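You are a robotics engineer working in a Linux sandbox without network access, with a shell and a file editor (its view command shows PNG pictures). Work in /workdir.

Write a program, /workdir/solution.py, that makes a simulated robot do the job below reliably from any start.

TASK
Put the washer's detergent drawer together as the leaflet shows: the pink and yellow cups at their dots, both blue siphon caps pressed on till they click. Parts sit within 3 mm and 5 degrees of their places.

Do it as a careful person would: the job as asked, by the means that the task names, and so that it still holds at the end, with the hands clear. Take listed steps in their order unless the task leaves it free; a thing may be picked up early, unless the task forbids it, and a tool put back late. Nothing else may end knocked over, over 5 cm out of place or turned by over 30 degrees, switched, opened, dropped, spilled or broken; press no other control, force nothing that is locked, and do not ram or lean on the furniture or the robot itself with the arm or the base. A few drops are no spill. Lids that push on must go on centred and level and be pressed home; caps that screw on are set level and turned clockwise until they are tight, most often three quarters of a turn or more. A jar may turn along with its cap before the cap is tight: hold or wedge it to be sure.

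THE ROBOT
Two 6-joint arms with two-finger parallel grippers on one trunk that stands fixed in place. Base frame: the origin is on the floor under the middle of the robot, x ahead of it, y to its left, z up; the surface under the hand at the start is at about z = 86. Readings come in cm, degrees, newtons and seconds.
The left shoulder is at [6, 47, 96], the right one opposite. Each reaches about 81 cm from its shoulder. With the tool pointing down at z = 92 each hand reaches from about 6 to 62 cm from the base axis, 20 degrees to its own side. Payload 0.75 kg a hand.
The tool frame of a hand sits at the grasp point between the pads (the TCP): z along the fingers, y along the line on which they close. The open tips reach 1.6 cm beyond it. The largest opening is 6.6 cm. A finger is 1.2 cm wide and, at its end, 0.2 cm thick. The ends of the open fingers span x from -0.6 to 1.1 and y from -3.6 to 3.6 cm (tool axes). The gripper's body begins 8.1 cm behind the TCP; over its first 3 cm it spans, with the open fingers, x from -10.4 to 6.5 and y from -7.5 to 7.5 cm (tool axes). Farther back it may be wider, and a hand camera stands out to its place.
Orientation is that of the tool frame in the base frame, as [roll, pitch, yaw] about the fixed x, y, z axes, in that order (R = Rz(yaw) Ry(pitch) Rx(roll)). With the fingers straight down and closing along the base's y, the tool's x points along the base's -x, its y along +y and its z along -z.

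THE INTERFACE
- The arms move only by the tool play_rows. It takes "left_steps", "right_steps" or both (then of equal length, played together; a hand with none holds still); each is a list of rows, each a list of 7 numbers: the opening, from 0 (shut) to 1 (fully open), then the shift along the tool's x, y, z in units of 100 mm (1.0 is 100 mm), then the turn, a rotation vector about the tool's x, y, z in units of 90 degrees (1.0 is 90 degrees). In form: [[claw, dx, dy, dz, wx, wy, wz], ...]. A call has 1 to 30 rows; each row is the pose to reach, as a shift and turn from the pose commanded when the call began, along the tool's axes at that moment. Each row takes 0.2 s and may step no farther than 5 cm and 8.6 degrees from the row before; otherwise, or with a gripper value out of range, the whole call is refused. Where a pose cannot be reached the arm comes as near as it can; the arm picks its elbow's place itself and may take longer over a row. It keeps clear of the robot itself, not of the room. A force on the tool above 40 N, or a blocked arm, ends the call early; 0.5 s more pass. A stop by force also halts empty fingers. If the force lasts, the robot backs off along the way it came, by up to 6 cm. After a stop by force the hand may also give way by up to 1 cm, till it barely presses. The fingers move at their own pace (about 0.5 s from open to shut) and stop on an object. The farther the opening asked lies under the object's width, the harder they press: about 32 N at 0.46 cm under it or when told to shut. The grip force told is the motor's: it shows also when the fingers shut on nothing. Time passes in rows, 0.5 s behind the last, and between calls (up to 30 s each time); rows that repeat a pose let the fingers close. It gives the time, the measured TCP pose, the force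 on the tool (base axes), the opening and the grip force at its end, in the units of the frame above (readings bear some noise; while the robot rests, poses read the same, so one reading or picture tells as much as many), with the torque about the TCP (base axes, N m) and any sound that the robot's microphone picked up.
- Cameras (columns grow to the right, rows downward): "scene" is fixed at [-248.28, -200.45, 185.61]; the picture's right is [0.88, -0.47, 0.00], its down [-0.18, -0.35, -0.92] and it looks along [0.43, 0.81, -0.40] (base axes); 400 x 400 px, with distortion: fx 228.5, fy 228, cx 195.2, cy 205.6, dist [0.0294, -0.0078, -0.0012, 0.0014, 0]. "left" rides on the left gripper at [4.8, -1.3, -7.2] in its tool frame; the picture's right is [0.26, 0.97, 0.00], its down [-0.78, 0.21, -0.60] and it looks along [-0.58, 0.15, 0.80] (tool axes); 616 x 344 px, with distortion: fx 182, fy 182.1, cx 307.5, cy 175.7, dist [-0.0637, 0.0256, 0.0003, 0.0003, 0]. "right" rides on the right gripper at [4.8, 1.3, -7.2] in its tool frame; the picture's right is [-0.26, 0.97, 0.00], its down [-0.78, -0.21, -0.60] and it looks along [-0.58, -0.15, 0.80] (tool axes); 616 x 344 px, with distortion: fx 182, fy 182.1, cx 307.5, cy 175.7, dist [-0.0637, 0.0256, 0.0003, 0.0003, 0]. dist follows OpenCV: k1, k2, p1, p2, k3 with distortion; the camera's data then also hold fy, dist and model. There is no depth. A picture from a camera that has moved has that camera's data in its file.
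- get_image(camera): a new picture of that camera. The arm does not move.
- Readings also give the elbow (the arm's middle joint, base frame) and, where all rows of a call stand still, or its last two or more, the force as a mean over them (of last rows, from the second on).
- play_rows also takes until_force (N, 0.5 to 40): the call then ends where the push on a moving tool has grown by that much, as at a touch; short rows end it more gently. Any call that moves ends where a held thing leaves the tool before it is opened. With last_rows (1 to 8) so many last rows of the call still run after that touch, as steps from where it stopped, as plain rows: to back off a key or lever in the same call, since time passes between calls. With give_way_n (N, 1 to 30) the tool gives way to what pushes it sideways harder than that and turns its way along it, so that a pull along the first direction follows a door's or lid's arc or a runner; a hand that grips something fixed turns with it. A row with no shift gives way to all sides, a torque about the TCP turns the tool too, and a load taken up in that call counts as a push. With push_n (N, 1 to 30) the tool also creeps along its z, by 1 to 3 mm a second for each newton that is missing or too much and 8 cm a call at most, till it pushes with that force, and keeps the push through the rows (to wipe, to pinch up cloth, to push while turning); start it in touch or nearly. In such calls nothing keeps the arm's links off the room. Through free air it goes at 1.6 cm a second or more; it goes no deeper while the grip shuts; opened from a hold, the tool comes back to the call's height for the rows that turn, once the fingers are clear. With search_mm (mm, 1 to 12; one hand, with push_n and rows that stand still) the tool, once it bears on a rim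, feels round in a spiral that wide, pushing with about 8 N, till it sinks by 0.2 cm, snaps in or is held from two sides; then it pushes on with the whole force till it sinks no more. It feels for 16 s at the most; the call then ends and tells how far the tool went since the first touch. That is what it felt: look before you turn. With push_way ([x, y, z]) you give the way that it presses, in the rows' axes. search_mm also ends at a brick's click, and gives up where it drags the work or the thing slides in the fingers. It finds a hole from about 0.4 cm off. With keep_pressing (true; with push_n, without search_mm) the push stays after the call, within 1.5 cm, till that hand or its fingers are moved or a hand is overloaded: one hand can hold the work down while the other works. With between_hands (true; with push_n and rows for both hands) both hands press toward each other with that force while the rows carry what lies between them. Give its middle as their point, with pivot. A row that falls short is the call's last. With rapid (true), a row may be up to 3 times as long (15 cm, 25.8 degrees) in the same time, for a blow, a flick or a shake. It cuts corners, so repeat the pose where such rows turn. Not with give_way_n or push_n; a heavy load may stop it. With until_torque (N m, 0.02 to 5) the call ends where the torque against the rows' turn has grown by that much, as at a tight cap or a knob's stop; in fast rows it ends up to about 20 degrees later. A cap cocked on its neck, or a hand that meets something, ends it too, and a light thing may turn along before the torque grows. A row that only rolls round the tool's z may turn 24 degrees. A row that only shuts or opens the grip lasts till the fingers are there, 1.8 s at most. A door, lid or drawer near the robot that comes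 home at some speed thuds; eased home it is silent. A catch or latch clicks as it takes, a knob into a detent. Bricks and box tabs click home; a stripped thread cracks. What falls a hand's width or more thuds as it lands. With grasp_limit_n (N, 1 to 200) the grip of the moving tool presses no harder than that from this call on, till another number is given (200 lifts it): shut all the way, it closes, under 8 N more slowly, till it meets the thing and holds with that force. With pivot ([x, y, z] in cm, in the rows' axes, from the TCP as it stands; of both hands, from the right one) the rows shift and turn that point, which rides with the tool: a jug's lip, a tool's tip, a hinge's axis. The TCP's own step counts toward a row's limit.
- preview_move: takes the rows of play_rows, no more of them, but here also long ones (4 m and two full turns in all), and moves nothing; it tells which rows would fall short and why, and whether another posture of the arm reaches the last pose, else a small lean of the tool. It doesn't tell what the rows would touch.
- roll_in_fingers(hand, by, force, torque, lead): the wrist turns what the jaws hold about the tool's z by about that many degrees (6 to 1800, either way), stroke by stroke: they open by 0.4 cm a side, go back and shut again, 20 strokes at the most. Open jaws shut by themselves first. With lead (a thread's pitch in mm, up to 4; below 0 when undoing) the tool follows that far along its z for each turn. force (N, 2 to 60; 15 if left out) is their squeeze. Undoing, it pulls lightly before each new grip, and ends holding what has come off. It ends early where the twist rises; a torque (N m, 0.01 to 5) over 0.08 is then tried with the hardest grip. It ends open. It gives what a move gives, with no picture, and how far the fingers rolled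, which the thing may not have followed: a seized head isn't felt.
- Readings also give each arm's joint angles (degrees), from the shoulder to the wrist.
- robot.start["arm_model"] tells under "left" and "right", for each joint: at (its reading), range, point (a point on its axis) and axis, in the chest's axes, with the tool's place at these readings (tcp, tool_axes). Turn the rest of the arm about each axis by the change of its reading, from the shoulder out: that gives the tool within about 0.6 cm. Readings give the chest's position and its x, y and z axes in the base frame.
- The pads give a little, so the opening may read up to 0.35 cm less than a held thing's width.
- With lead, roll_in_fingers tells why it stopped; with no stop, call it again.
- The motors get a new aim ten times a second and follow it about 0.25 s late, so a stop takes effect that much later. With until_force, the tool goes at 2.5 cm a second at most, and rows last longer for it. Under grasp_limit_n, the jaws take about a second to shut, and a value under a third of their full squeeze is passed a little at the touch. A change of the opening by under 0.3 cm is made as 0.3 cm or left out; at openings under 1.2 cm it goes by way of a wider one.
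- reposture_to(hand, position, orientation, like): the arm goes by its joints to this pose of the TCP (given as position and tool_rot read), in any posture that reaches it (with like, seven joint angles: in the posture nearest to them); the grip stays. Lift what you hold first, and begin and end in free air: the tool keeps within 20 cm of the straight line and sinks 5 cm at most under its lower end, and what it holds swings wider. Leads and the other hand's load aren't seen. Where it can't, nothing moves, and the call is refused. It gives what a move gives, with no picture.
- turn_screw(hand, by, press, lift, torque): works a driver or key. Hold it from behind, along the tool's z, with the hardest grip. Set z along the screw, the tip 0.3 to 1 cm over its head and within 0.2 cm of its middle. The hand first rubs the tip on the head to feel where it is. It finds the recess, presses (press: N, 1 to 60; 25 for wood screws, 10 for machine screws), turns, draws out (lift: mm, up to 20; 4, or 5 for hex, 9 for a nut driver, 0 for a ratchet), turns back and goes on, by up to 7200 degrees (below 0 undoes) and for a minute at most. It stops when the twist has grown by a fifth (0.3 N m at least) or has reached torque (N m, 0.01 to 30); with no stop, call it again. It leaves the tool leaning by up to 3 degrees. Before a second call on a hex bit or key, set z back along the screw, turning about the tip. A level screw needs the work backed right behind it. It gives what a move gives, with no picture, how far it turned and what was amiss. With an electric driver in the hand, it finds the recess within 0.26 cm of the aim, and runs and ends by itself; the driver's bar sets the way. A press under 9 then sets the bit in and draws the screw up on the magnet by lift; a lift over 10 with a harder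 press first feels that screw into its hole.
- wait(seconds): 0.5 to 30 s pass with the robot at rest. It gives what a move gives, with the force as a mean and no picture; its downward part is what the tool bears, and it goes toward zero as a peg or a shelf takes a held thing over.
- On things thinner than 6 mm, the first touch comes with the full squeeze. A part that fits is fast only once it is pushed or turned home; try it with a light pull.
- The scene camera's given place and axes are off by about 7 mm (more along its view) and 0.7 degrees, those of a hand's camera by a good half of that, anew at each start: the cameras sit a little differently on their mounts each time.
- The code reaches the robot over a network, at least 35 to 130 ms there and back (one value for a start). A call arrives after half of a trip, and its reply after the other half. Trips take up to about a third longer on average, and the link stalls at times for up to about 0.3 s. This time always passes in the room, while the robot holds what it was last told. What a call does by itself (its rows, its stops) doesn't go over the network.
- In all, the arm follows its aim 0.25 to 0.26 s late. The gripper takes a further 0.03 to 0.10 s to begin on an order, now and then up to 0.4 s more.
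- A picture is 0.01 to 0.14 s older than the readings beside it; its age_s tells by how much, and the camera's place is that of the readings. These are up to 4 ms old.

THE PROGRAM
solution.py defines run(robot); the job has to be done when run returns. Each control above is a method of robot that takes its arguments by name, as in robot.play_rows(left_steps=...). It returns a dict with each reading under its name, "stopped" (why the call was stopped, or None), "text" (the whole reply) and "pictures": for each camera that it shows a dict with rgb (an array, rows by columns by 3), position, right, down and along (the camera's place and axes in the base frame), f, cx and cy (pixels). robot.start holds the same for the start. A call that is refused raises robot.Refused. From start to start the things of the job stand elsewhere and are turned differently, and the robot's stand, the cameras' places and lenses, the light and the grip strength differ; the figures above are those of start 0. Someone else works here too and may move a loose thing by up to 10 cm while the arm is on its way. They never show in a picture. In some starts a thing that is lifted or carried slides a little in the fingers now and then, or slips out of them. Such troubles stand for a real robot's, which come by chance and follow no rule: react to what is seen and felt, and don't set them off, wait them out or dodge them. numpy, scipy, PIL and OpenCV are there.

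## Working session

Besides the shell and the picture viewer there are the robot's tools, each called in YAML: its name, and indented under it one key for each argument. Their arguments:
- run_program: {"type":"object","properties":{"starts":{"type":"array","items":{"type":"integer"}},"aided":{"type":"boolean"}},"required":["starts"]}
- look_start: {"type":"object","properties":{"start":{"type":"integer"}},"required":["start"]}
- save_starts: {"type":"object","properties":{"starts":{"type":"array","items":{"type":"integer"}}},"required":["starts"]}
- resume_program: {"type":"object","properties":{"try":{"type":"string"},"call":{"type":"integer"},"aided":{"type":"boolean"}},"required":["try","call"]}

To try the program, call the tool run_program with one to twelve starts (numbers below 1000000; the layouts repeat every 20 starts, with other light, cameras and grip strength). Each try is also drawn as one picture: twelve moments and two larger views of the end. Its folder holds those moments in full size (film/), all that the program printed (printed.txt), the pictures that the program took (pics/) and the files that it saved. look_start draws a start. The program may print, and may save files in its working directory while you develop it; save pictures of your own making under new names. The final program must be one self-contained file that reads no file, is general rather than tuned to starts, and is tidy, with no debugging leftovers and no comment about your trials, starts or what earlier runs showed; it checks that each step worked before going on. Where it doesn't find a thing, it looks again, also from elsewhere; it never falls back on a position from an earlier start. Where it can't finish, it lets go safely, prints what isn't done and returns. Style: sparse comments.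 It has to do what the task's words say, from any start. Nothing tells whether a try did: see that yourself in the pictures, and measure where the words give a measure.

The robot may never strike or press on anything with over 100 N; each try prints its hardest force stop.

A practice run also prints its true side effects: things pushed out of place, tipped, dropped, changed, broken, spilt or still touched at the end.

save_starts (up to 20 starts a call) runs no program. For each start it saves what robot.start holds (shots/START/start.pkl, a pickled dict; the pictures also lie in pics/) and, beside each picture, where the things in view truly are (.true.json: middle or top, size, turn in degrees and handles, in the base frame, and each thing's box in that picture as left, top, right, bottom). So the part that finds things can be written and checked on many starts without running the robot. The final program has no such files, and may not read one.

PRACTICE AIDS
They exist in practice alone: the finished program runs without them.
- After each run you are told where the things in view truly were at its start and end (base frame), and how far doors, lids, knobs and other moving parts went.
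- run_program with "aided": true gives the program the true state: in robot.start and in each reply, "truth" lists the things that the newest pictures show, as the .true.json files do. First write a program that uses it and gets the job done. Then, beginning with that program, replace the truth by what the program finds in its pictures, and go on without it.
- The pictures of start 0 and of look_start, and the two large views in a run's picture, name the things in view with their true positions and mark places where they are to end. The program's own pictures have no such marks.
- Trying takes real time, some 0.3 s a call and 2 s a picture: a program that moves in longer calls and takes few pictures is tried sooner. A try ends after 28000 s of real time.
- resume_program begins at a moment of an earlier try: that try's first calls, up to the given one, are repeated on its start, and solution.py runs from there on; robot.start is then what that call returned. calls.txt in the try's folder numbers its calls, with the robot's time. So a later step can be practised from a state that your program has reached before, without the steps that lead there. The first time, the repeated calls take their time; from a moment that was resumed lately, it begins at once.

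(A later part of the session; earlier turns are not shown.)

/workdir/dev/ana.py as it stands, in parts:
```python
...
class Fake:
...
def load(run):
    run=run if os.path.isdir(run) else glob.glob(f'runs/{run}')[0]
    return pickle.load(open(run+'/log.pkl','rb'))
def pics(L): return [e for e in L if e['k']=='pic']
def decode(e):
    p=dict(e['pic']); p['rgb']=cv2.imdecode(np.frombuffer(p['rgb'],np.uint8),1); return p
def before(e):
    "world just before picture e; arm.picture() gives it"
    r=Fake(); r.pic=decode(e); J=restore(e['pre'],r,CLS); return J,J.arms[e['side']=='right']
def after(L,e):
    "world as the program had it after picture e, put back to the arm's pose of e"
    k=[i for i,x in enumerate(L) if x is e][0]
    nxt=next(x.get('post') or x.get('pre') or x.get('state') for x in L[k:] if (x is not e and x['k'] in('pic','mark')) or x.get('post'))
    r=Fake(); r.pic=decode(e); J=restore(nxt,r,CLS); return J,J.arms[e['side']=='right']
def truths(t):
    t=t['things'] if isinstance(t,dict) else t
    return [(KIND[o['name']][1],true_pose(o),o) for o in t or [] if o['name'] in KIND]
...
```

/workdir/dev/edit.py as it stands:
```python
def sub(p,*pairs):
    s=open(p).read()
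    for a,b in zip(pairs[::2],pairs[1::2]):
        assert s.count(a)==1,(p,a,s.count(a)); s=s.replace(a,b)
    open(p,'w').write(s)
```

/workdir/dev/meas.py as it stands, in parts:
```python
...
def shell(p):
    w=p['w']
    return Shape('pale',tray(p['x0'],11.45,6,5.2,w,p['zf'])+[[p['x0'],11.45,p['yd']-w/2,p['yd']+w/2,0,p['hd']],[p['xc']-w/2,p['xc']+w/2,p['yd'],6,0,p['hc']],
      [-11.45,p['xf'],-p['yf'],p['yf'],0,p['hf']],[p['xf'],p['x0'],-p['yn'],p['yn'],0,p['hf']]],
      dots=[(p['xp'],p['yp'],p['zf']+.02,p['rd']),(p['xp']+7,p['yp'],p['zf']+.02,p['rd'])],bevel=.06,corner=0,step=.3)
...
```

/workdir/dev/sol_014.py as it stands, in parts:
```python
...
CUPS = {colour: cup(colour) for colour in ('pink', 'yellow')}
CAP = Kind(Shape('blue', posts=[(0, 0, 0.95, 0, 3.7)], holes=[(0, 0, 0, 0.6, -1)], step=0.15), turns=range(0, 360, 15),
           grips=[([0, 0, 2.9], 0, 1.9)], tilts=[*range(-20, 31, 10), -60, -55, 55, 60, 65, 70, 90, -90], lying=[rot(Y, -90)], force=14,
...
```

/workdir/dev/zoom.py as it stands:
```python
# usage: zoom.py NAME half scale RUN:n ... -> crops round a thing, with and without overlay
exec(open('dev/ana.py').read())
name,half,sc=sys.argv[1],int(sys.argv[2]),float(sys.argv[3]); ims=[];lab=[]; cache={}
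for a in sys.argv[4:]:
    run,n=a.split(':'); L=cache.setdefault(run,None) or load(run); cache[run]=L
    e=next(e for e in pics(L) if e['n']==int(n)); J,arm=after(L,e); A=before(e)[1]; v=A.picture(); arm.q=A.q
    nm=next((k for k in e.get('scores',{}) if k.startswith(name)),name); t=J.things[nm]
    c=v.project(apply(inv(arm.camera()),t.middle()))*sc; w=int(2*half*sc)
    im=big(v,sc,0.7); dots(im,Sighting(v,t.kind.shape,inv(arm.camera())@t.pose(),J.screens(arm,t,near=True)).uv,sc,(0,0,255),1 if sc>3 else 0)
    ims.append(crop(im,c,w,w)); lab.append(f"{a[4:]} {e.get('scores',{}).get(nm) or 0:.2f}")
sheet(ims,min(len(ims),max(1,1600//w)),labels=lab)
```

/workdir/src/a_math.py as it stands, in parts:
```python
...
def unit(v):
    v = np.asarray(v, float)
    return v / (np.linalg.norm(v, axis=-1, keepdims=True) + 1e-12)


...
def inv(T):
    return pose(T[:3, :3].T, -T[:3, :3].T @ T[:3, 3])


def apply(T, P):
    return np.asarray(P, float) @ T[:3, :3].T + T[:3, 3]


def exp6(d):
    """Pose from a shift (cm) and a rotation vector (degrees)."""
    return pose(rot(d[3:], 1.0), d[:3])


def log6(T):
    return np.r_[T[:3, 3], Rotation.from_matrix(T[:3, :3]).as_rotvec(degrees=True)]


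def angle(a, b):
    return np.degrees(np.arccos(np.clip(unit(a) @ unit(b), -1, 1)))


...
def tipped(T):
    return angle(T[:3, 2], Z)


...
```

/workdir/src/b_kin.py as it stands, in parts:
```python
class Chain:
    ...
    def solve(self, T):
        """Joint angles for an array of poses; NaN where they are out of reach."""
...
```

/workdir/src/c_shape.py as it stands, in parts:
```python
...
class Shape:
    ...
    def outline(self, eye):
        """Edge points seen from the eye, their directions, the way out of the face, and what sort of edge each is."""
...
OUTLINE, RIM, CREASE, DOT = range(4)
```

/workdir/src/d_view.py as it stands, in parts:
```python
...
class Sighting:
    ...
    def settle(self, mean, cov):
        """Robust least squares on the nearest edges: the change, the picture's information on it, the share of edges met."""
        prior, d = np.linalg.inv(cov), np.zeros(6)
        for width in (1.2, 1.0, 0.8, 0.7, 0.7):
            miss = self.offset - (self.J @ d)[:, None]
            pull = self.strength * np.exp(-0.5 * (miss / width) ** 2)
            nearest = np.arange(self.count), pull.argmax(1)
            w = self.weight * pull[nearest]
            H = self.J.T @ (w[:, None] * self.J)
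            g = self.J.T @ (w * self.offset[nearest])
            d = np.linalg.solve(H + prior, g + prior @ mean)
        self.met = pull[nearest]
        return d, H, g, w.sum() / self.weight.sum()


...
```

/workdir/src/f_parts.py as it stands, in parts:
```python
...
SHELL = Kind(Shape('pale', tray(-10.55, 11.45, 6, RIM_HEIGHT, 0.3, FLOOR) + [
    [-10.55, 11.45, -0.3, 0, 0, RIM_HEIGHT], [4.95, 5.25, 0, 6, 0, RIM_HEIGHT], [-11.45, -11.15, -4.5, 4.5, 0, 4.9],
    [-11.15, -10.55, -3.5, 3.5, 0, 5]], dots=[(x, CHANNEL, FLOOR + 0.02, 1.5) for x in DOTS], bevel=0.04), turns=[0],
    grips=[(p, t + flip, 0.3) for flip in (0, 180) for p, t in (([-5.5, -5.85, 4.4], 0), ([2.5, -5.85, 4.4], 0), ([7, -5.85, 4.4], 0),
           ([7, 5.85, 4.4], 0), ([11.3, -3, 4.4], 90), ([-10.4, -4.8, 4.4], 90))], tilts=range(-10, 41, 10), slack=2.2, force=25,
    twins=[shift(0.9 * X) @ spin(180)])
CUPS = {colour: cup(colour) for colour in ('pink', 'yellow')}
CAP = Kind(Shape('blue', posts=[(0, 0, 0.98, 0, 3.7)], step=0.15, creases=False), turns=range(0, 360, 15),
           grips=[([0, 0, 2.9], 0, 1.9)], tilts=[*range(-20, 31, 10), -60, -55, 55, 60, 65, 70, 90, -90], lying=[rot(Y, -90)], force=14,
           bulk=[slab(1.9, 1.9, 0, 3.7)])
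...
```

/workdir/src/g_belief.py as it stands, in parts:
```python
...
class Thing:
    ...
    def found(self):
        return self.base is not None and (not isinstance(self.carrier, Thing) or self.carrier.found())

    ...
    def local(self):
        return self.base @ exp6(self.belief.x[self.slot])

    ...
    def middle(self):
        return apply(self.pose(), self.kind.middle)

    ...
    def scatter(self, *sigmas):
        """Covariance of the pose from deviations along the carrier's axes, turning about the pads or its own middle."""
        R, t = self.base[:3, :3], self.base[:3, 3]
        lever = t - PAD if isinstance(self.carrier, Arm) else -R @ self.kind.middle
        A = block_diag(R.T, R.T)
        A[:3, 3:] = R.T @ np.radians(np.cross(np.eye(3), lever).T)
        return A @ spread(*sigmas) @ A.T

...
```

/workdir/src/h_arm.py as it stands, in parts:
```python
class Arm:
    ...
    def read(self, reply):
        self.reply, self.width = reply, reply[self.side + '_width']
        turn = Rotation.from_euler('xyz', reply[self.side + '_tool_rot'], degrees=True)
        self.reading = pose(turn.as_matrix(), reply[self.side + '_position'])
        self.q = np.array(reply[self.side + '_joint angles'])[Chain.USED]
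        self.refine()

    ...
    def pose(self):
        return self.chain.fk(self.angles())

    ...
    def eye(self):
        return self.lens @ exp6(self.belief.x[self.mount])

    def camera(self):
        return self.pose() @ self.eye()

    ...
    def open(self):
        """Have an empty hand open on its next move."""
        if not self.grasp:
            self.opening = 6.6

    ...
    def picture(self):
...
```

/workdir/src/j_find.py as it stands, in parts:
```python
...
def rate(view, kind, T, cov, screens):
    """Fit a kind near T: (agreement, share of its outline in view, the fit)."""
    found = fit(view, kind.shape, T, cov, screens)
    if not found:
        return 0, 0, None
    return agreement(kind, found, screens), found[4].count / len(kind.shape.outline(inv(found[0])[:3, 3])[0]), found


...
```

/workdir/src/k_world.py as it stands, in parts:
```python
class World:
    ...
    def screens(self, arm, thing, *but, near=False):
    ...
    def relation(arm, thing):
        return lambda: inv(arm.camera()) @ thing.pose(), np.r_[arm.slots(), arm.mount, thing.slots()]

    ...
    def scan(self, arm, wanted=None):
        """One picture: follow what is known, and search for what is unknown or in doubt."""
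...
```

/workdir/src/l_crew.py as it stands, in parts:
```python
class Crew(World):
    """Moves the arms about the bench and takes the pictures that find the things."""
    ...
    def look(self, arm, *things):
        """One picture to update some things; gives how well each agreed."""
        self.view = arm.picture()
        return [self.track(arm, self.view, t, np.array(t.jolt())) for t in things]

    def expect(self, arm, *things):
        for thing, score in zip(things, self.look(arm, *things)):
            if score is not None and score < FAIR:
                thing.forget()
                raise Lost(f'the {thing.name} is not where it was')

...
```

```bash
cd /workdir && cat dev/lay.py | head -30; cat > dev/q2.py <<'E'
# cap believed vs true at every picture where it is looked at: q2.py RUN lo hi
exec(open('dev/ana.py').read())
L=load(sys.argv[1]); lo,hi=map(int,sys.argv[2:4])
for e in pics(L):
    if 'scores' not in e or not e['truth'] or not lo<=e['n']<=hi: continue
    names=[n for n in e['scores'] if n.startswith('cap')]
    if not names: continue
    J,arm=after(L,e); t=J.things[names[0]]
    if not t.found(): continue
    c=[(np.linalg.norm(np.array(o['centre'])-t.middle()),o) for k,T,o in truths(e['truth']) if k is CAP]
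    if not c: continue
    o=min(c,key=first)[1]
    print(e['n'],e['tag'].split('/')[-3:-1],round(e['scores'][names[0]] or 0,2),'bel',t.middle().round(2),round(tipped(t.pose()),1),'true',o['centre'],o['tilt'],'w',arm.width, 'lean',round(180-tipped(arm.pose())))
E
OMP_NUM_THREADS=1 python3 dev/q2.py 015_start6 136 300; python3 - <<'E'
import json,glob
for s in range(20):
    seen={}
    for f in glob.glob(f'/workdir/shots/{s}/**/*.true.json',recursive=True):
        t=json.load(open(f)); t=t['things'] if isinstance(t,dict) else t
        for o in t:
            if 'cap' in o['name']: seen[tuple(o['centre'])]=o
    print(s,[(o['centre'],o.get('tilt')) for o in seen.values()])
print(o)
E
```

```text
exec(open('dev/meas.py').read())
KIND={'detergent drawer shell':('shell',SHELL),'softener cup':('pink',CUPS['pink']),'bleach cup':('yellow',CUPS['yellow']),'cup cover':('cover',COVER),'front panel':('panel',PANEL),'siphon cap':('cap',CAP),'drying block':('block',BLOCK),'detergent drawer leaflet':('leaflet',LEAFLET),'liquid gate':('gate',GATE),'strainer plate':('strainer',STRAINER)}
def true_pose(o):
    n,k=KIND[o['name']]; x,y,z=o['centre']
    if n=='leaflet': return at(x,y,o['yaw']+90,0)@pose(rot(Y,30),[-9.65,0,86.5])
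    if n=='cap' and o['tilt']>45: return at(x,y,o['yaw'],0)@k.rests[1]
    return at(x,y,o['yaw'],o['foot_top_z'][0])
def layout(s):
    d={}
    for c in ('left','right','scene'):
        for o in json.load(open(f'shots/{s}/pics/000_{c}.true.json'))['things']:
            if o['name'] in KIND: d[(o['name'],tuple(o['centre']))]=o
    out={}
    for o in d.values():
        n,k=KIND[o['name']]
        if n=='cap': n+='1' if 'cap1' not in out else '2'
        out[n]=(k,true_pose(o))
    out.setdefault('cover',(COVER,at(56,-11,-90))); out.setdefault('leaflet',(LEAFLET,at(43,-40,0,0)@pose(rot(Y,30),[-9.65,0,86.5])))
    return out
class A_: pass
ARMS=[]
st=pickle.load(open('shots/0/start.pkl','rb'))
for sd in ('left','right'):
    a=A_(); a.side=sd; a.chain=Chain(st['arm_model'][sd],st['chest position']); ARMS.append(a)
136 ['orient', 'expect'] 0.77 bel [ 31.89 -10.53  86.94] 90.0 true [31.3, -10.2, 86.9] 90 w 6.6 lean 29
139 ['take', 'expect'] 0.74 bel [ 31.84 -10.5   86.94] 90.0 true [31.3, -10.2, 86.9] 90 w 6.6 lean 35
141 ['take', 'expect'] 0.64 bel [ 31.8  -10.5   86.94] 90.0 true [31.3, -10.2, 86.9] 90 w 4.22 lean 34
143 ['place', 'take'] 0.68 bel [ 31.82 -10.48  86.95] 89.9 true [31.3, -10.2, 86.9] 90 w 2.84 lean 35
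145 ['place', 'take'] 0.68 bel [ 31.83 -10.48  86.95] 89.9 true [31.3, -10.2, 86.9] 90 w 2.81 lean 35
147 ['place', 'take'] 0.66 bel [ 31.84 -10.47  86.95] 89.9 true [31.3, -10.2, 86.9] 90 w 2.77 lean 35
150 ['advance', 'place'] 0.86 bel [ 32.35 -10.33  89.87] 83.2 true [31.9, -10.1, 89.9] 90 w 1.81 lean 35
153 ['place', 'set_down'] 0.82 bel [37.38  2.81 89.43] 14.4 true [36.8, 2.9, 89.1] 24 w 1.8 lean 32
158 ['set_down', 'expect'] 0.21 bel [37.67  3.11 87.85] 0.0 true [38.6, 3.4, 86.9] 90 w 3.0 lean 31
166 ['orient', 'expect'] 0.62 bel [38.81  3.44 86.94] 90.0 true [38.6, 3.4, 86.9] 90 w 6.6 lean 30
170 ['take', 'expect'] 0.57 bel [38.76  3.4  86.94] 90.0 true [38.6, 3.4, 86.9] 90 w 6.6 lean 1
172 ['take', 'expect'] 0.74 bel [38.68  3.36 86.94] 90.0 true [38.6, 3.4, 86.9] 90 w 3.82 lean 0
174 ['place', 'take'] 0.56 bel [38.64  3.35 86.94] 90.0 true [38.6, 3.4, 86.9] 90 w 2.68 lean 0
176 ['place', 'take'] 0.62 bel [38.63  3.34 86.94] 90.0 true [38.6, 3.4, 86.9] 90 w 2.64 lean 0
178 ['place', 'take'] 0.56 bel [38.62  3.33 86.94] 90.0 true [38.6, 3.4, 86.9] 90 w 2.59 lean 0
181 ['advance', 'place'] 0.38 bel [38.26  2.85 89.78] 90.4 true [38.3, 2.8, 89.9] 90 w 1.81 lean 1
183 ['place', 'set_down'] 0.34 bel [35.39  5.85 89.95] 89.0 true [35.1, 6.0, 90.0] 89 w 1.81 lean 0
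188 ['set_down', 'expect'] 0.45 bel [35.52  5.36 86.95] 90.0 true [35.2, 5.6, 86.9] 90 w 3.01 lean 2
191 ['orient', 'expect'] 0.87 bel [35.56  5.52 86.95] 90.0 true [35.2, 5.6, 86.9] 90 w 6.6 lean 29
194 ['take', 'expect'] 0.72 bel [35.59  5.49 86.94] 90.0 true [35.2, 5.6, 86.9] 90 w 6.6 lean 21
196 ['take', 'expect'] 0.6 bel [35.6   5.48 86.94] 90.0 true [35.2, 5.6, 86.9] 90 w 3.04 lean 20
198 ['place', 'take'] 0.61 bel [35.6   5.46 86.94] 90.0 true [35.2, 5.6, 86.9] 90 w 2.71 lean 20
200 ['place', 'take'] 0.61 bel [35.6   5.45 86.94] 89.9 true [35.2, 5.6, 86.9] 90 w 2.69 lean 20
202 ['place', 'take'] 0.63 bel [35.6   5.44 86.94] 89.9 true [35.2, 5.6, 86.9] 90 w 2.77 lean 20
205 ['advance', 'place'] 0.72 bel [35.61  5.38 89.88] 86.6 true [35.2, 5.4, 89.7] 89 w 1.79 lean 20
207 ['place', 'set_down'] 0.69 bel [36.42  6.77 89.48] 10.5 true [35.4, 6.5, 89.5] 14 w 1.79 lean 52
212 ['set_down', 'expect'] 0.67 bel [35.92  6.45 87.85] 0.0 true [34.7, 6.1, 87.8] 0 w 2.99 lean 47
214 ['take', 'expect'] 0.55 bel [35.43  5.84 87.84] 0.1 true [34.7, 6.1, 87.8] 0 w 6.59 lean 11
216 ['take', 'expect'] 0.55 bel [35.59  5.83 87.84] 0.1 true [34.7, 6.1, 87.8] 0 w 3.94 lean 9
218 ['place', 'take'] 0.55 bel [35.61  5.8  87.84] 0.1 true [34.7, 6.1, 87.8] 0 w 3.62 lean 10
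220 ['place', 'take'] 0.57 bel [35.66  5.78 87.84] 0.1 true [34.7, 6.1, 87.8] 0 w 3.62 lean 10
223 ['advance', 'place'] 0.49 bel [35.44  6.11 90.79] 0.9 true [34.6, 6.4, 90.8] 1 w 1.78 lean 10
226 ['place', 'fit_in'] 0.38 bel [50.06 13.88 94.62] 0.9 true [49.4, 14.0, 95.0] 0 w 1.78 lean 10
228 ['insert', 'go'] 0.55 bel [50.38 13.63 91.45] 2.9 true [49.7, 13.8, 91.7] 1 w 1.78 lean 10
230 ['<genexpr>', 'go'] 0.44 bel [50.42 13.43 89.88] 9.4 true [49.7, 13.7, 90.2] 0 w 1.78 lean 10
232 ['<genexpr>', 'go'] 0.42 bel [50.44 13.38 89.31] 4.3 true [49.8, 13.7, 89.6] 7 w 1.78 lean 3
236 ['advance', 'sits'] 0.54 bel [50.21 13.7  88.83] 4.4 true [49.7, 13.8, 89.1] 0 w 2.48 lean 3
239 ['advance', 'press'] 0.47 bel [50.08 13.89 89.18] 2.7 true [49.7, 13.8, 89.1] 0 w 3.48 lean 10
246 ['advance', 'press'] 0.47 bel [50.31 13.82 89.11] 2.9 true [49.9, 13.6, 89.0] 0 w 3.97 lean 11
248 ['advance', 'sits'] 0.5 bel [50.32 13.82 89.09] 3.0 true [49.9, 13.6, 89.0] 0 w 3.97 lean 11
251 ['orient', 'expect'] 0.85 bel [32.19 -3.92 86.93] 90.0 true [31.9, -3.9, 86.9] 90 w 6.6 lean 30
254 ['take', 'expect'] 0.72 bel [32.2  -3.93 86.93] 90.0 true [31.9, -3.9, 86.9] 90 w 6.58 lean 21
256 ['take', 'expect'] 0.61 bel [32.19 -3.94 86.93] 90.0 true [31.9, -3.9, 86.9] 90 w 3.78 lean 20
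258 ['place', 'take'] 0.65 bel [32.19 -3.94 86.92] 90.0 true [31.9, -3.9, 86.9] 90 w 2.74 lean 20
260 ['place', 'take'] 0.63 bel [32.2  -3.94 86.92] 90.0 true [31.9, -3.9, 86.9] 90 w 2.76 lean 20
262 ['place', 'take'] 0.63 bel [32.2  -3.95 86.92] 89.9 true [31.9, -3.9, 86.9] 90 w 2.74 lean 20
265 ['advance', 'place'] 0.74 bel [32.28 -4.05 89.92] 86.9 true [32.0, -4.1, 89.7] 90 w 1.79 lean 20
267 ['place', 'set_down'] 0.63 bel [36.47  2.32 89.56] 14.7 true [35.8, 2.2, 89.3] 19 w 1.79 lean 51
272 ['set_down', 'expect'] 0.26 bel [36.76  2.33 87.85] 0.0 true [37.4, 2.5, 86.9] 90 w 3.01 lean 50
280 ['orient', 'expect'] 0.65 bel [37.78  2.68 86.91] 90.0 true [37.4, 2.5, 86.9] 90 w 6.6 lean 29
283 ['take', 'expect'] 0.66 bel [37.76  2.68 86.91] 90.0 true [37.4, 2.5, 86.9] 90 w 6.6 lean 1
285 ['take', 'expect'] 0.53 bel [37.76  2.68 86.91] 90.0 true [37.4, 2.5, 86.9] 90 w 4.33 lean 1
287 ['place', 'take'] 0.47 bel [37.76  2.68 86.91] 90.0 true [37.4, 2.5, 86.9] 90 w 2.74 lean 0
289 ['place', 'take'] 0.47 bel [37.76  2.68 86.91] 90.0 true [37.4, 2.5, 86.9] 90 w 2.7 lean 0
291 ['place', 'take'] 0.51 bel [37.76  2.68 86.91] 90.0 true [37.4, 2.5, 86.9] 90 w 2.72 lean 0
294 ['advance', 'place'] 0.55 bel [37.7   2.69 89.57] 90.0 true [37.4, 2.4, 89.6] 90 w 1.8 lean 0
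297 ['place', 'set_down'] 0.47 bel [33.69  2.31 89.46] 90.0 true [33.1, 2.3, 89.5] 89 w 1.8 lean 1
0 [([32.1, 9.7, 86.9], 90), ([36.7, -0.5, 86.9], 90)]
1 [([26.4, 14.9, 86.9], 90), ([24.1, 7.1, 86.9], 90)]
2 [([35.5, 1.9, 86.9], 90), ([40.7, 1.0, 86.9], 90)]
3 [([27.3, 4.0, 86.9], 90), ([28.7, -4.8, 86.9], 90)]
4 [([40.0, 8.6, 86.9], 90), ([39.9, 0.5, 87.8], 0)]
5 [([31.5, 8.3, 87.8], 0), ([25.1, 6.4, 86.9], 90)]
6 [([37.6, -6.6, 86.9], 90), ([31.9, -3.9, 86.9], 90)]
7 [([33.3, -1.6, 86.9], 90), ([27.2, -1.4, 86.9], 90)]
8 [([27.5, -3.8, 86.9], 90), ([27.4, 1.3, 86.9], 90)]
9 [([30.2, 1.7, 86.9], 90), ([29.9, -5.1, 86.9], 90)]
10 [([29.3, 2.2, 86.9], 90), ([32.3, -3.1, 86.9], 90)]
11 [([41.0, 3.6, 86.9], 90), ([29.3, 12.4, 86.9], 90)]
12 [([34.6, 6.8, 86.9], 90), ([36.8, -3.0, 86.9], 90)]
13 [([32.3, 5.4, 86.9], 90), ([30.2, -10.2, 86.9], 90)]
14 [([35.2, 1.2, 86.9], 90), ([35.9, -8.6, 86.9], 90)]
15 [([29.0, 14.0, 87.8], 0), ([27.5, -0.1, 86.9], 90)]
16 [([27.2, 3.0, 87.8], 0), ([32.8, -4.3, 86.9], 90)]
17 [([25.7, 5.1, 86.9], 90), ([31.1, -3.8, 86.9], 90)]
18 [([37.4, 9.6, 87.8], 0), ([34.4, 5.5, 86.9], 90)]
19 [([38.0, 6.4, 86.9], 90), ([37.8, 12.0, 86.9], 90)]
{'name': 'brush head', 'centre': [78.8, 25.0, 107.5], 'moves': 'turns', 'axis': [1.0, 0.0, 0.0], 'pivot': [79.4, 25.0, 107.5], 'now': -0.0, 'shut_open': [0.0, 360.0], 'box': [244, 344, 252, 355]}
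```

```bash
cd /workdir && export OMP_NUM_THREADS=1 && python3 dev/zoom.py cap 45 4.4 015_start6:147 015_start6:150 015_start6:153 015_start6:205 015_start6:223 015_start6:226 015_start6:228 015_start6:230; python3 - <<'E'
import json
t=json.load(open('/workdir/shots/4/pics/000_right.true.json'))['things']
print([o for o in t if 'cap' in o['name']])
E
```

```text
[{'name': 'siphon cap', 'centre': [40.0, 8.6, 86.9], 'size': [1.9, 1.9, 3.7], 'yaw': -72.0, 'tilt': 90, 'foot_top_z': [86.0, 87.9]}, {'name': 'siphon cap', 'centre': [39.9, 0.5, 87.8], 'size': [1.9, 1.9, 3.7], 'yaw': -109.0, 'tilt': 0, 'foot_top_z': [86.0, 89.7]}]
```

View /workdir/dev/v.png

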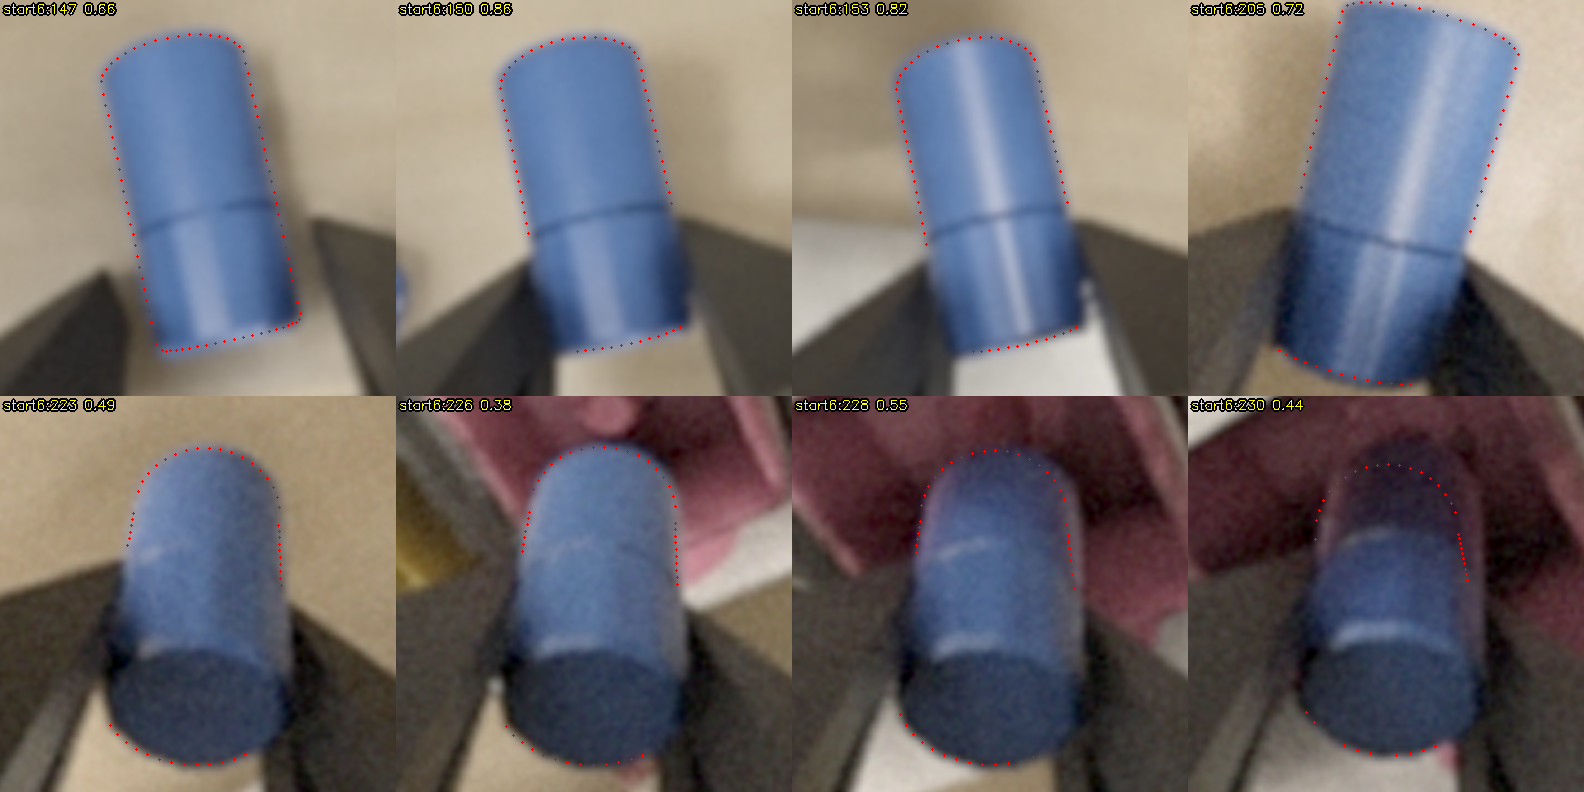

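```bash
cd /workdir && export OMP_NUM_THREADS=1 && python3 - <<'E'
exec(open('dev/edit.py').read())
sub('src/d_view.py', '''        prior, d = np.linalg.inv(cov), np.zeros(6)
        for width in (1.2, 1.0, 0.8, 0.7, 0.7):
            miss = self.offset - (self.J @ d)[:, None]
''', '''        J = np.c_[self.J, self.sort == OUTLINE]  # last unknown: by how many pixels blur swells the silhouette
        prior, mean, d = block_diag(np.linalg.inv(cov), 0.4 ** -2), np.r_[mean, 0], np.zeros(7)
        for width in (1.2, 1.0, 0.8, 0.7, 0.7):
            miss = self.offset - (J @ d)[:, None]
''', '''            H = self.J.T @ (w[:, None] * self.J)
            g = self.J.T @ (w * self.offset[nearest])
''', '''            H = J.T @ (w[:, None] * J)
            g = J.T @ (w * self.offset[nearest])
''', '''        return d, H, g, w.sum() / self.weight.sum()
''', '''        self.swell = d[6]
        share = H[:6, 6] / (H[6, 6] + prior[6, 6])
        return d[:6], H[:6, :6] - np.outer(share, H[6, :6]), g[:6] - share * g[6], w.sum() / self.weight.sum()
''')
sub('src/f_parts.py','posts=[(0, 0, 0.98, 0, 3.7)]','posts=[(0, 0, 0.95, 0, 3.7)]')
E
cat > dev/q3.py <<'E'
# swell by kind and range
exec(open('dev/ana.py').read())
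from collections import defaultdict
D=defaultdict(list)
for run in sys.argv[1:]:
    L=load(run)
    for e in pics(L)[6::2]:
        if 'scores' not in e: continue
        J,arm=before(e); v=arm.picture()
        for n in e['scores']:
            t=J.things[n]
            if not t.found() or not e['scores'][n] or e['scores'][n]<.4: continue
            T,cov=J.belief.expect(*J.relation(arm,t)); s,_,f=rate(v,t.kind,T,cov,J.screens(arm,t,near=True))
            if f: D[n[:3],'hand' if t.carrier is arm else 'seat' if t.carrier else 'bench'].append((f[4].swell,s,e['scores'][n]))
for k in sorted(D): a=np.array(D[k]); print(k,len(a),a.mean(0).round(2),a[:,0].std().round(2))
E
time python3 dev/q3.py 015_start6 015_start1 015_start4 014_start5
```

```text
('cap', 'bench') 59 [0.02 0.71 0.68] 0.28
('cap', 'hand') 47 [0.22 0.57 0.63] 0.26
('cap', 'seat') 12 [0.1  0.54 0.56] 0.24
('cov', 'bench') 3 [-0.16  0.64  0.59] 0.18
('cov', 'hand') 6 [-0.44  0.53  0.51] 0.1
('gat', 'bench') 4 [0.15 0.56 0.54] 0.13
('gat', 'hand') 8 [-0.23  0.53  0.52] 0.2
('gat', 'seat') 2 [-0.28  0.65  0.64] 0.18
('pan', 'bench') 4 [0.09 0.5  0.5 ] 0.28
('pan', 'hand') 8 [-0.1   0.48  0.51] 0.26
('pan', 'seat') 1 [-0.46  0.51  0.57] 0.0
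('pin', 'bench') 5 [0.32 0.59 0.57] 0.15
('pin', 'hand') 15 [0.18 0.53 0.51] 0.18
('pin', 'seat') 16 [0.23 0.61 0.6 ] 0.22
('she', 'bench') 104 [0.36 0.54 0.52] 0.3
('str', 'bench') 1 [-0.09  0.48  0.5 ] 0.0
('str', 'hand') 12 [-0.19  0.51  0.51] 0.22
('yel', 'bench') 7 [0.37 0.61 0.58] 0.24
('yel', 'hand') 10 [0.17 0.5  0.49] 0.14
('yel', 'seat') 9 [0.27 0.51 0.54] 0.22
real	0m14.660s
user	0m14.280s
sys	0m0.328s
```

```bash
cd /workdir && export OMP_NUM_THREADS=1 && cat > dev/q4.py <<'E'
# replay cap handling from first 'take' look to release with the present estimator: q4.py RUN...
exec(open('dev/ana.py').read())
REC=Fake(); REC.n=0; Crew.look=_look
def truecap(e,t):
    c=[(np.linalg.norm(np.array(o['centre'])-t.middle()),o) for k,T,o in truths(e['truth']) if k is CAP]
    return min(c,key=first)[1]
for run in sys.argv[1:]:
    L=load(run); J=None
    for e in pics(L):
        names=[n for n in e.get('scores',{}) if n.startswith('cap')]
        if not e.get('pre') or not names: continue
        J0,a0=before(e); t0=J0.things[names[0]]
        if t0.carrier is not a0: J=None; continue
        if J is None: J,arm=J0,a0; print(run,'tilt',a0.grasp.tilt)
        arm.robot.pic=decode(e); arm.width=a0.width; arm.travelled=a0.travelled; arm.q=a0.q
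        t=J.things[names[0]]; l0=t.local(); sc=J.look(arm,*[J.things[n] for n in e['scores']]); o=truecap(e,t)
        S=[T for k,T,_ in truths(e['truth']) if k is SHELL]; rel=''
        if 'shell' in e['scores'] and S: rel=(apply(inv(J.shell.pose()),t.middle())-apply(inv(S[0]),o['centre'])).round(2)
        print('  ',e['n'],e['tag'].split('/')[-3][:6],'%.2f/%.2f'%(sc[-1] or 0,e['scores'][names[0]] or 0),'tilt %.1f/%d'%(tipped(t.pose()),o['tilt']),'dz %.2f'%(t.middle()[2]-o['centre'][2]),rel,'moved %.2f'%np.linalg.norm(apply(t.local(),CAP.middle)-apply(l0,CAP.middle)))
E
python3 dev/q4.py 015_start6 015_start1 | cut -c1-100
```

```text
015_start6 tilt -90
   103 advanc 0.82/0.81 tilt 90.1/90 dz 0.01  moved 0.03
   105 place 0.60/0.58 tilt 89.1/89 dz 0.12  moved 0.17
015_start6 tilt -90
   126 advanc 0.45/0.44 tilt 91.5/90 dz 0.14  moved 0.16
   129 place 0.56/0.52 tilt 88.8/86 dz -0.18  moved 0.07
015_start6 tilt 55
   150 advanc 0.85/0.86 tilt 89.0/90 dz 0.06  moved 0.11
   153 place 0.91/0.82 tilt 18.4/24 dz 0.44  moved 0.08
015_start6 tilt -90
   181 advanc 0.37/0.38 tilt 90.6/90 dz -0.09  moved 0.09
   183 place 0.39/0.34 tilt 90.2/89 dz -0.03  moved 0.48
015_start6 tilt 70
   205 advanc 0.84/0.72 tilt 89.2/89 dz 0.31  moved 0.36
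   207 place 0.83/0.69 tilt 12.9/14 dz 0.21  moved 0.15
015_start6 tilt 10
   223 advanc 0.44/0.49 tilt 1.1/1 dz 0.01  moved 0.16
   226 place 0.43/0.38 tilt 1.0/0 dz -0.01  moved 0.04
   228 insert 0.56/0.55 tilt 2.9/1 dz -0.17 [ 0.1   0.08 -0.15] moved 0.14
   230 <genex 0.44/0.44 tilt 7.2/0 dz -0.29 [ 0.22  0.14 -0.28] moved 0.21
   232 <genex 0.48/0.42 tilt 4.5/7 dz -0.32 [ 0.41  0.31 -0.31] moved 0.23
015_start6 tilt 70
   265 advanc 0.84/0.74 tilt 89.5/90 dz 0.33  moved 0.39
   267 place 0.81/0.63 tilt 17.4/19 dz 0.30  moved 0.01
015_start6 tilt -90
   294 advanc 0.55/0.55 tilt 90.3/90 dz -0.00  moved 0.09
   297 place 0.51/0.47 tilt 90.3/89 dz -0.01  moved 0.05
015_start6 tilt 55
   319 advanc 0.93/0.90 tilt 86.5/90 dz 0.45  moved 0.44
015_start1 tilt 90
   102 advanc 0.73/0.67 tilt 90.4/90 dz -0.07  moved 0.03
   104 place 0.88/0.83 tilt 90.6/90 dz -0.09  moved 0.01
015_start1 tilt 70
   124 advanc 0.89/0.64 tilt 87.8/90 dz 0.26  moved 0.30
   126 place 0.86/0.59 tilt 12.5/14 dz 0.09  moved 0.03
015_start1 tilt 0
   144 advanc 0.52/0.55 tilt 0.6/0 dz -0.00  moved 0.16
   147 place 0.46/0.39 tilt 2.6/1 dz -0.12  moved 0.04
   149 insert 0.56/0.55 tilt 7.4/1 dz -0.29 [ 0.3  -0.04 -0.37] moved 0.16
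   151 insert 0.41/0.49 tilt 2.0/5 dz -0.30 [ 0.16 -0.1  -0.38] moved 0.07
   153 <genex 0.40/0.39 tilt 1.7/4 dz -0.28 [ 0.15 -0.02 -0.36] moved 0.03
   156 insert 0.43/0.49 tilt 3.4/7 dz -0.36 [ 0.16 -0.09 -0.44] moved 0.11
   158 <genex 0.52/0.44 tilt 9.7/5 dz 0.16 [-0.04 -0.12  0.08] moved 0.64
   161 insert 0.51/0.52 tilt 4.5/6 dz 0.10 [-0.03 -0.14  0.01] moved 0.04
   163 insert 0.55/0.51 tilt 4.4/7 dz 0.11 [-0.04 -0.1   0.02] moved 0.01
   165 <genex 0.59/0.56 tilt 5.6/5 dz 0.07 [-0.03 -0.08 -0.01] moved 0.07
   168 insert 0.59/0.54 tilt 6.6/6 dz -0.02 [ 0.02 -0.15 -0.1 ] moved 0.08
   170 insert 0.63/0.54 tilt 6.6/6 dz -0.09 [-0.05 -0.04 -0.17] moved 0.04
   172 insert 0.59/0.53 tilt 6.7/6 dz -0.10 [-0.03 -0.03 -0.19] moved 0.02
   174 <genex 0.54/0.62 tilt 6.5/6 dz -0.12 [-0.01 -0.03 -0.2 ] moved 0.01
   176 <genex 0.59/0.69 tilt 6.4/5 dz -0.19 [-0.02 -0.04 -0.27] moved 0.02
   181 place 0.48/0.63 tilt 6.1/4 dz -0.12  moved 0.01
   183 insert 0.53/0.49 tilt 6.4/4 dz 0.09 [-0.14 -0.09  0.01] moved 0.18
   185 <genex 0.56/0.62 tilt 6.7/4 dz 0.10 [-0.12 -0.07  0.02] moved 0.10
   188 insert 0.61/0.51 tilt 7.2/4 dz 0.20 [-0.19 -0.14  0.12] moved 0.05
   190 insert 0.55/0.49 tilt 7.4/4 dz 0.26 [-0.18 -0.12  0.17] moved 0.04
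   192 <genex 0.54/0.71 tilt 7.4/3 dz 0.26 [-0.22 -0.12  0.17] moved 0.02
   195 insert 0.54/0.51 tilt 6.9/4 dz 0.26 [-0.24 -0.07  0.17] moved 0.03
   197 <genex 0.57/0.61 tilt 6.6/5 dz 0.27 [-0.28 -0.13  0.18] moved 0.01
   200 insert 0.56/0.69 tilt 6.3/5 dz 0.24 [-0.24 -0.07  0.15] moved 0.01
   202 insert 0.60/0.64 tilt 7.1/5 dz 0.25 [-0.23 -0.08  0.16] moved 0.00
   204 <genex 0.52/0.64 tilt 7.2/5 dz 0.20 [-0.21 -0.14  0.12] moved 0.01
   206 <genex 0.53/0.67 tilt 7.2/4 dz 0.18 [-0.28 -0.13  0.09] moved 0.01
015_start1 tilt 90
   234 advanc 0.93/0.82 tilt 91.1/90 dz 0.04  moved 0.11
   236 place 0.77/0.72 tilt 90.0/89 dz 0.01  moved 0.01
015_start1 tilt 55
   258 advanc 0.94/0.86 tilt 89.1/90 dz 0.02  moved 0.08
   260 place 0.55/0.57 tilt 20.0/16 dz -0.09  moved 0.17
015_start1 tilt 0
   277 advanc 0.87/0.83 tilt 0.4/0 dz 0.20  moved 0.02
   281 place 0.76/0.77 tilt 12.5/2 dz 0.39  moved 0.43
   283 insert 0.65/0.67 tilt 6.4/8 dz -0.21 [ 0.42 -0.09 -0.28] moved 0.02
   285 <genex 0.55/0.56 tilt 9.2/9 dz 0.15 [-0.05 -0.01  0.07] moved 0.75
   288 insert 0.68/0.67 tilt 4.5/7 dz 0.28 [-0.08 -0.    0.21] moved 0.13
   290 insert 0.58/0.71 tilt 3.1/5 dz 0.23 [-0.05  0.06  0.16] moved 0.04
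   292 insert 0.67/0.66 tilt 5.1/7 dz 0.19 [-0.11  0.07  0.12] moved 0.03
   294 <genex 0.63/0.73 tilt 5.3/7 dz 0.21 [-0.03  0.08  0.13] moved 0.01
   296 <genex 0.65/0.60 tilt 3.2/5 dz 0.22 [-0.11  0.01  0.14] moved 0.02
```

```bash
cd /workdir && export OMP_NUM_THREADS=1 && cat > dev/q5.py <<'E'
# free fit of a thing at the last look before gripping: implied height error
exec(open('dev/ana.py').read())
for run in sys.argv[1:]:
    L=load(run); P=pics(L); out=[]
    for e,nx in zip(P,P[1:]):
        if 'scores' not in e or not e['tag'].endswith('take/look') or nx['tag'].endswith('take/look'): continue
        J,arm=before(e); v=arm.picture(); n=list(e['scores'])[0]; t=J.things[n]
        T,cov=J.belief.expect(*J.relation(arm,t)); s0,_,f0=rate(v,t.kind,T,cov,J.screens(arm,t,near=True))
        s,_,f=rate(v,t.kind,T,cov+t.scatter(.4,.4,.4,0,0,2),J.screens(arm,t,near=True))
        if not f: continue
        T1=f[0]@exp6(np.linalg.solve(f[1]+np.linalg.inv(cov+t.scatter(.4,.4,.4,0,0,2)),f[2]+np.linalg.solve(cov+t.scatter(.4,.4,.4,0,0,2),log6(inv(f[0])@T))))
        R=t.pose()[:3,:3]; sz=np.sqrt((R@cov[:3,:3]@R.T)[2,2])
        out.append(f"{n[:3]}{arm.side[0]}{arm.grasp or ''}{180-tipped(arm.pose()):.0f}: {apply(arm.camera()@T1,t.kind.middle)[2]-t.middle()[2]:+.2f}({sz:.2f}) {s0:.2f}>{s:.2f}")
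    print(run,' | '.join(out))
E
python3 dev/q5.py 015_start{0,1,2,4,6} 014_start{5,19}
```

```text
015_start0 pinl0: +0.06(0.09) 0.49>0.50 | yell0: +0.04(0.09) 0.61>0.61 | capl25: +0.05(0.06) 0.80>0.80 | capl0: +0.10(0.07) 0.68>0.68 | capr20: +0.51(0.08) 0.72>0.90
015_start1 pinl0: +0.01(0.09) 0.65>0.65 | yell5: +0.02(0.09) 0.68>0.68 | capl0: +0.19(0.10) 0.67>0.74 | capl20: +0.26(0.05) 0.71>0.84 | capl0: +0.12(0.07) 0.69>0.68 | capl0: +0.21(0.10) 0.89>0.92 | capl35: +0.21(0.07) 0.83>0.88 | capl0: +0.08(0.09) 0.79>0.79 | covl20: +0.06(0.08) 0.68>0.69 | gatl5: +0.13(0.13) 0.58>0.59 | strl10: +0.16(0.13) 0.28>0.29 | shel0: -0.08(0.12) 0.45>0.46 | panl20: +0.07(0.10) 0.41>0.40
015_start2 pinl15: +0.09(0.10) 0.59>0.59 | yell20: +0.07(0.12) 0.61>0.61 | capl0: +0.22(0.12) 0.70>0.72 | capl20: +0.48(0.08) 0.67>0.76 | capl10: +0.16(0.07) 0.79>0.82
015_start4 pinl20: +0.06(0.11) 0.51>0.52 | shel0: +0.01(0.14) 0.45>0.47 | yell5: +0.03(0.11) 0.63>0.64 | capl0: +0.17(0.11) 0.71>0.74 | capl25: +0.58(0.08) 0.64>0.80 | capl10: +0.04(0.09) 0.77>0.77 | capl10: +0.27(0.13) 0.47>0.51 | shel0: -0.03(0.12) 0.49>0.48
015_start6 pinl10: +0.01(0.11) 0.53>0.53 | yell20: -0.02(0.12) 0.51>0.51 | capr0: +0.22(0.06) 0.70>0.75 | capr1: +0.60(0.08) 0.58>0.71 | capr35: +0.30(0.07) 0.73>0.81 | capl0: +0.13(0.08) 0.56>0.56 | capl20: +0.33(0.08) 0.65>0.74 | capl10: +0.15(0.08) 0.60>0.61 | capl20: +0.49(0.09) 0.63>0.78 | capl0: +0.23(0.08) 0.57>0.60 | capr35: +0.58(0.09) 0.60>0.89
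014_start5 pinl0: -0.02(0.09) 0.62>0.63 | yell1: -0.01(0.10) 0.51>0.51 | capl30: +0.15(0.06) 0.80>0.83 | capl0: +0.03(0.12) 0.71>0.71 | capl0: -0.00(0.12) 0.49>0.49 | shel20: +0.01(0.11) 0.56>0.55 | shel1: +0.02(0.12) 0.45>0.45 | covr20: -0.18(0.14) 0.40>0.67 | gatl20: -0.07(0.09) 0.50>0.51 | strl30: +0.03(0.15) 0.46>0.47 | panr1: -0.12(0.12) 0.50>0.52
014_start19 pinl10: +0.05(0.11) 0.56>0.57 | yell20: +0.07(0.11) 0.54>0.54 | capl35: +0.20(0.06) 0.82>0.89 | capl10: +0.10(0.08) 0.58>0.58 | capl35: +0.23(0.12) 0.80>0.85 | capl20: +0.11(0.08) 0.69>0.71
```

```bash
cd /workdir && export OMP_NUM_THREADS=1 && cat > dev/q6.py <<'E'
# apparent radius and length of lying caps at the believed range
exec(open('dev/ana.py').read())
rows=[]
for run in sys.argv[1:]:
    L=load(run)
    for e in pics(L):
        n=list(e.get('scores',{'x':0}))[0]
        if not n.startswith('cap') or (e['scores'][n] or 0)<.45: continue
        J,arm=before(e); t=J.things[n]
        if t.carrier or tipped(t.pose())<45: continue
        v=arm.picture(); T,cov=J.belief.expect(*J.relation(arm,t)); sc=J.screens(arm,t,near=True)
        s,_,f=rate(v,t.kind,T,cov+t.scatter(.4,.4,0,0,0,2),sc)
        if not f: continue
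        S=f[4]; T=f[0]; P=CAP.shape.outline(inv(T)[:3,3]); idx={k:i for i,k in enumerate(P[4])}; Q=P[0][[idx[k] for k in S.index]]
        rad=(S.J[:,:2]*unit(Q[:,:2])).sum(1); ln=S.J[:,2]*(Q[:,2]/3.7-.5)
        R=t.pose()[:3,:3]; A=np.c_[S.J[:,:3]@R[0],S.J[:,:3]@R[1],(S.J[:,3:]@R[2]),rad,ln]
        # height fixed at the believed one
        dz=t.middle()[2]-apply(arm.camera()@T,CAP.middle)[2]; base=(S.J[:,:3]@R[2])*dz
        S.scan(3); k=(S.strength*np.exp(-.5*(S.offset/1.3)**2)).argmax(1); off=S.offset[np.arange(S.count),k]; w=S.strength[np.arange(S.count),k]*S.weight
        for _ in range(4):
            x=np.linalg.solve(A.T@(w[:,None]*A)+1e-3*np.eye(5),A.T@(w*(off-base))); w=S.strength[np.arange(S.count),k]*S.weight*np.exp(-.5*((off-base-A@x)/.6)**2)
        c=apply(T,CAP.middle); rows.append((np.linalg.norm(c),angle(T[:3,2],c),.95+x[3],3.7+x[4],c[2],arm.side=='left',int(run[9:])))
a=np.array(rows)
for lo,hi in((0,9.5),(9.5,11),(11,14),(14,30)):
  for f0,f1 in ((0,65),(65,115),(115,180)):
    m=(a[:,0]>=lo)&(a[:,0]<hi)&(a[:,1]>=f0)&(a[:,1]<f1)
    if m.sum(): print(lo,hi,f0,m.sum(),np.median(a[m,2:4],0).round(3),a[m,2:4].std(0).round(3))
for s in np.unique(a[:,6]):
  for l in (0,1):
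    m=(a[:,6]==s)&(a[:,5]==l)&(a[:,0]<11)
    if m.sum(): print(s,l,m.sum(),np.median(a[m,2:4],0).round(3))
E
python3 dev/q6.py 015_start{0,1,2,4,6} 014_start{5,19}
```

```text
0 9.5 65 15 [0.969 3.798] [0.024 0.075]
0 9.5 115 1 [0.957 3.837] [0. 0.]
9.5 11 65 31 [0.953 3.807] [0.015 0.049]
9.5 11 115 8 [0.966 3.885] [0.009 1.395]
11 14 0 10 [0.954 3.844] [0.041 0.056]
11 14 65 17 [0.946 3.765] [0.017 0.091]
11 14 115 22 [0.942 3.8  ] [0.023 0.122]
14 30 0 1 [0.951 3.588] [0. 0.]
14 30 65 24 [0.925 3.719] [0.017 0.065]
14 30 115 1 [0.959 3.64 ] [0. 0.]
0.0 0 3 [0.981 3.898]
0.0 1 4 [0.918 3.766]
1.0 1 8 [0.958 3.796]
2.0 1 6 [0.972 3.819]
4.0 1 6 [0.974 3.844]
5.0 1 3 [0.938 3.755]
6.0 0 4 [0.954 3.808]
6.0 1 15 [0.965 3.859]
19.0 1 6 [0.937 3.78 ]
```

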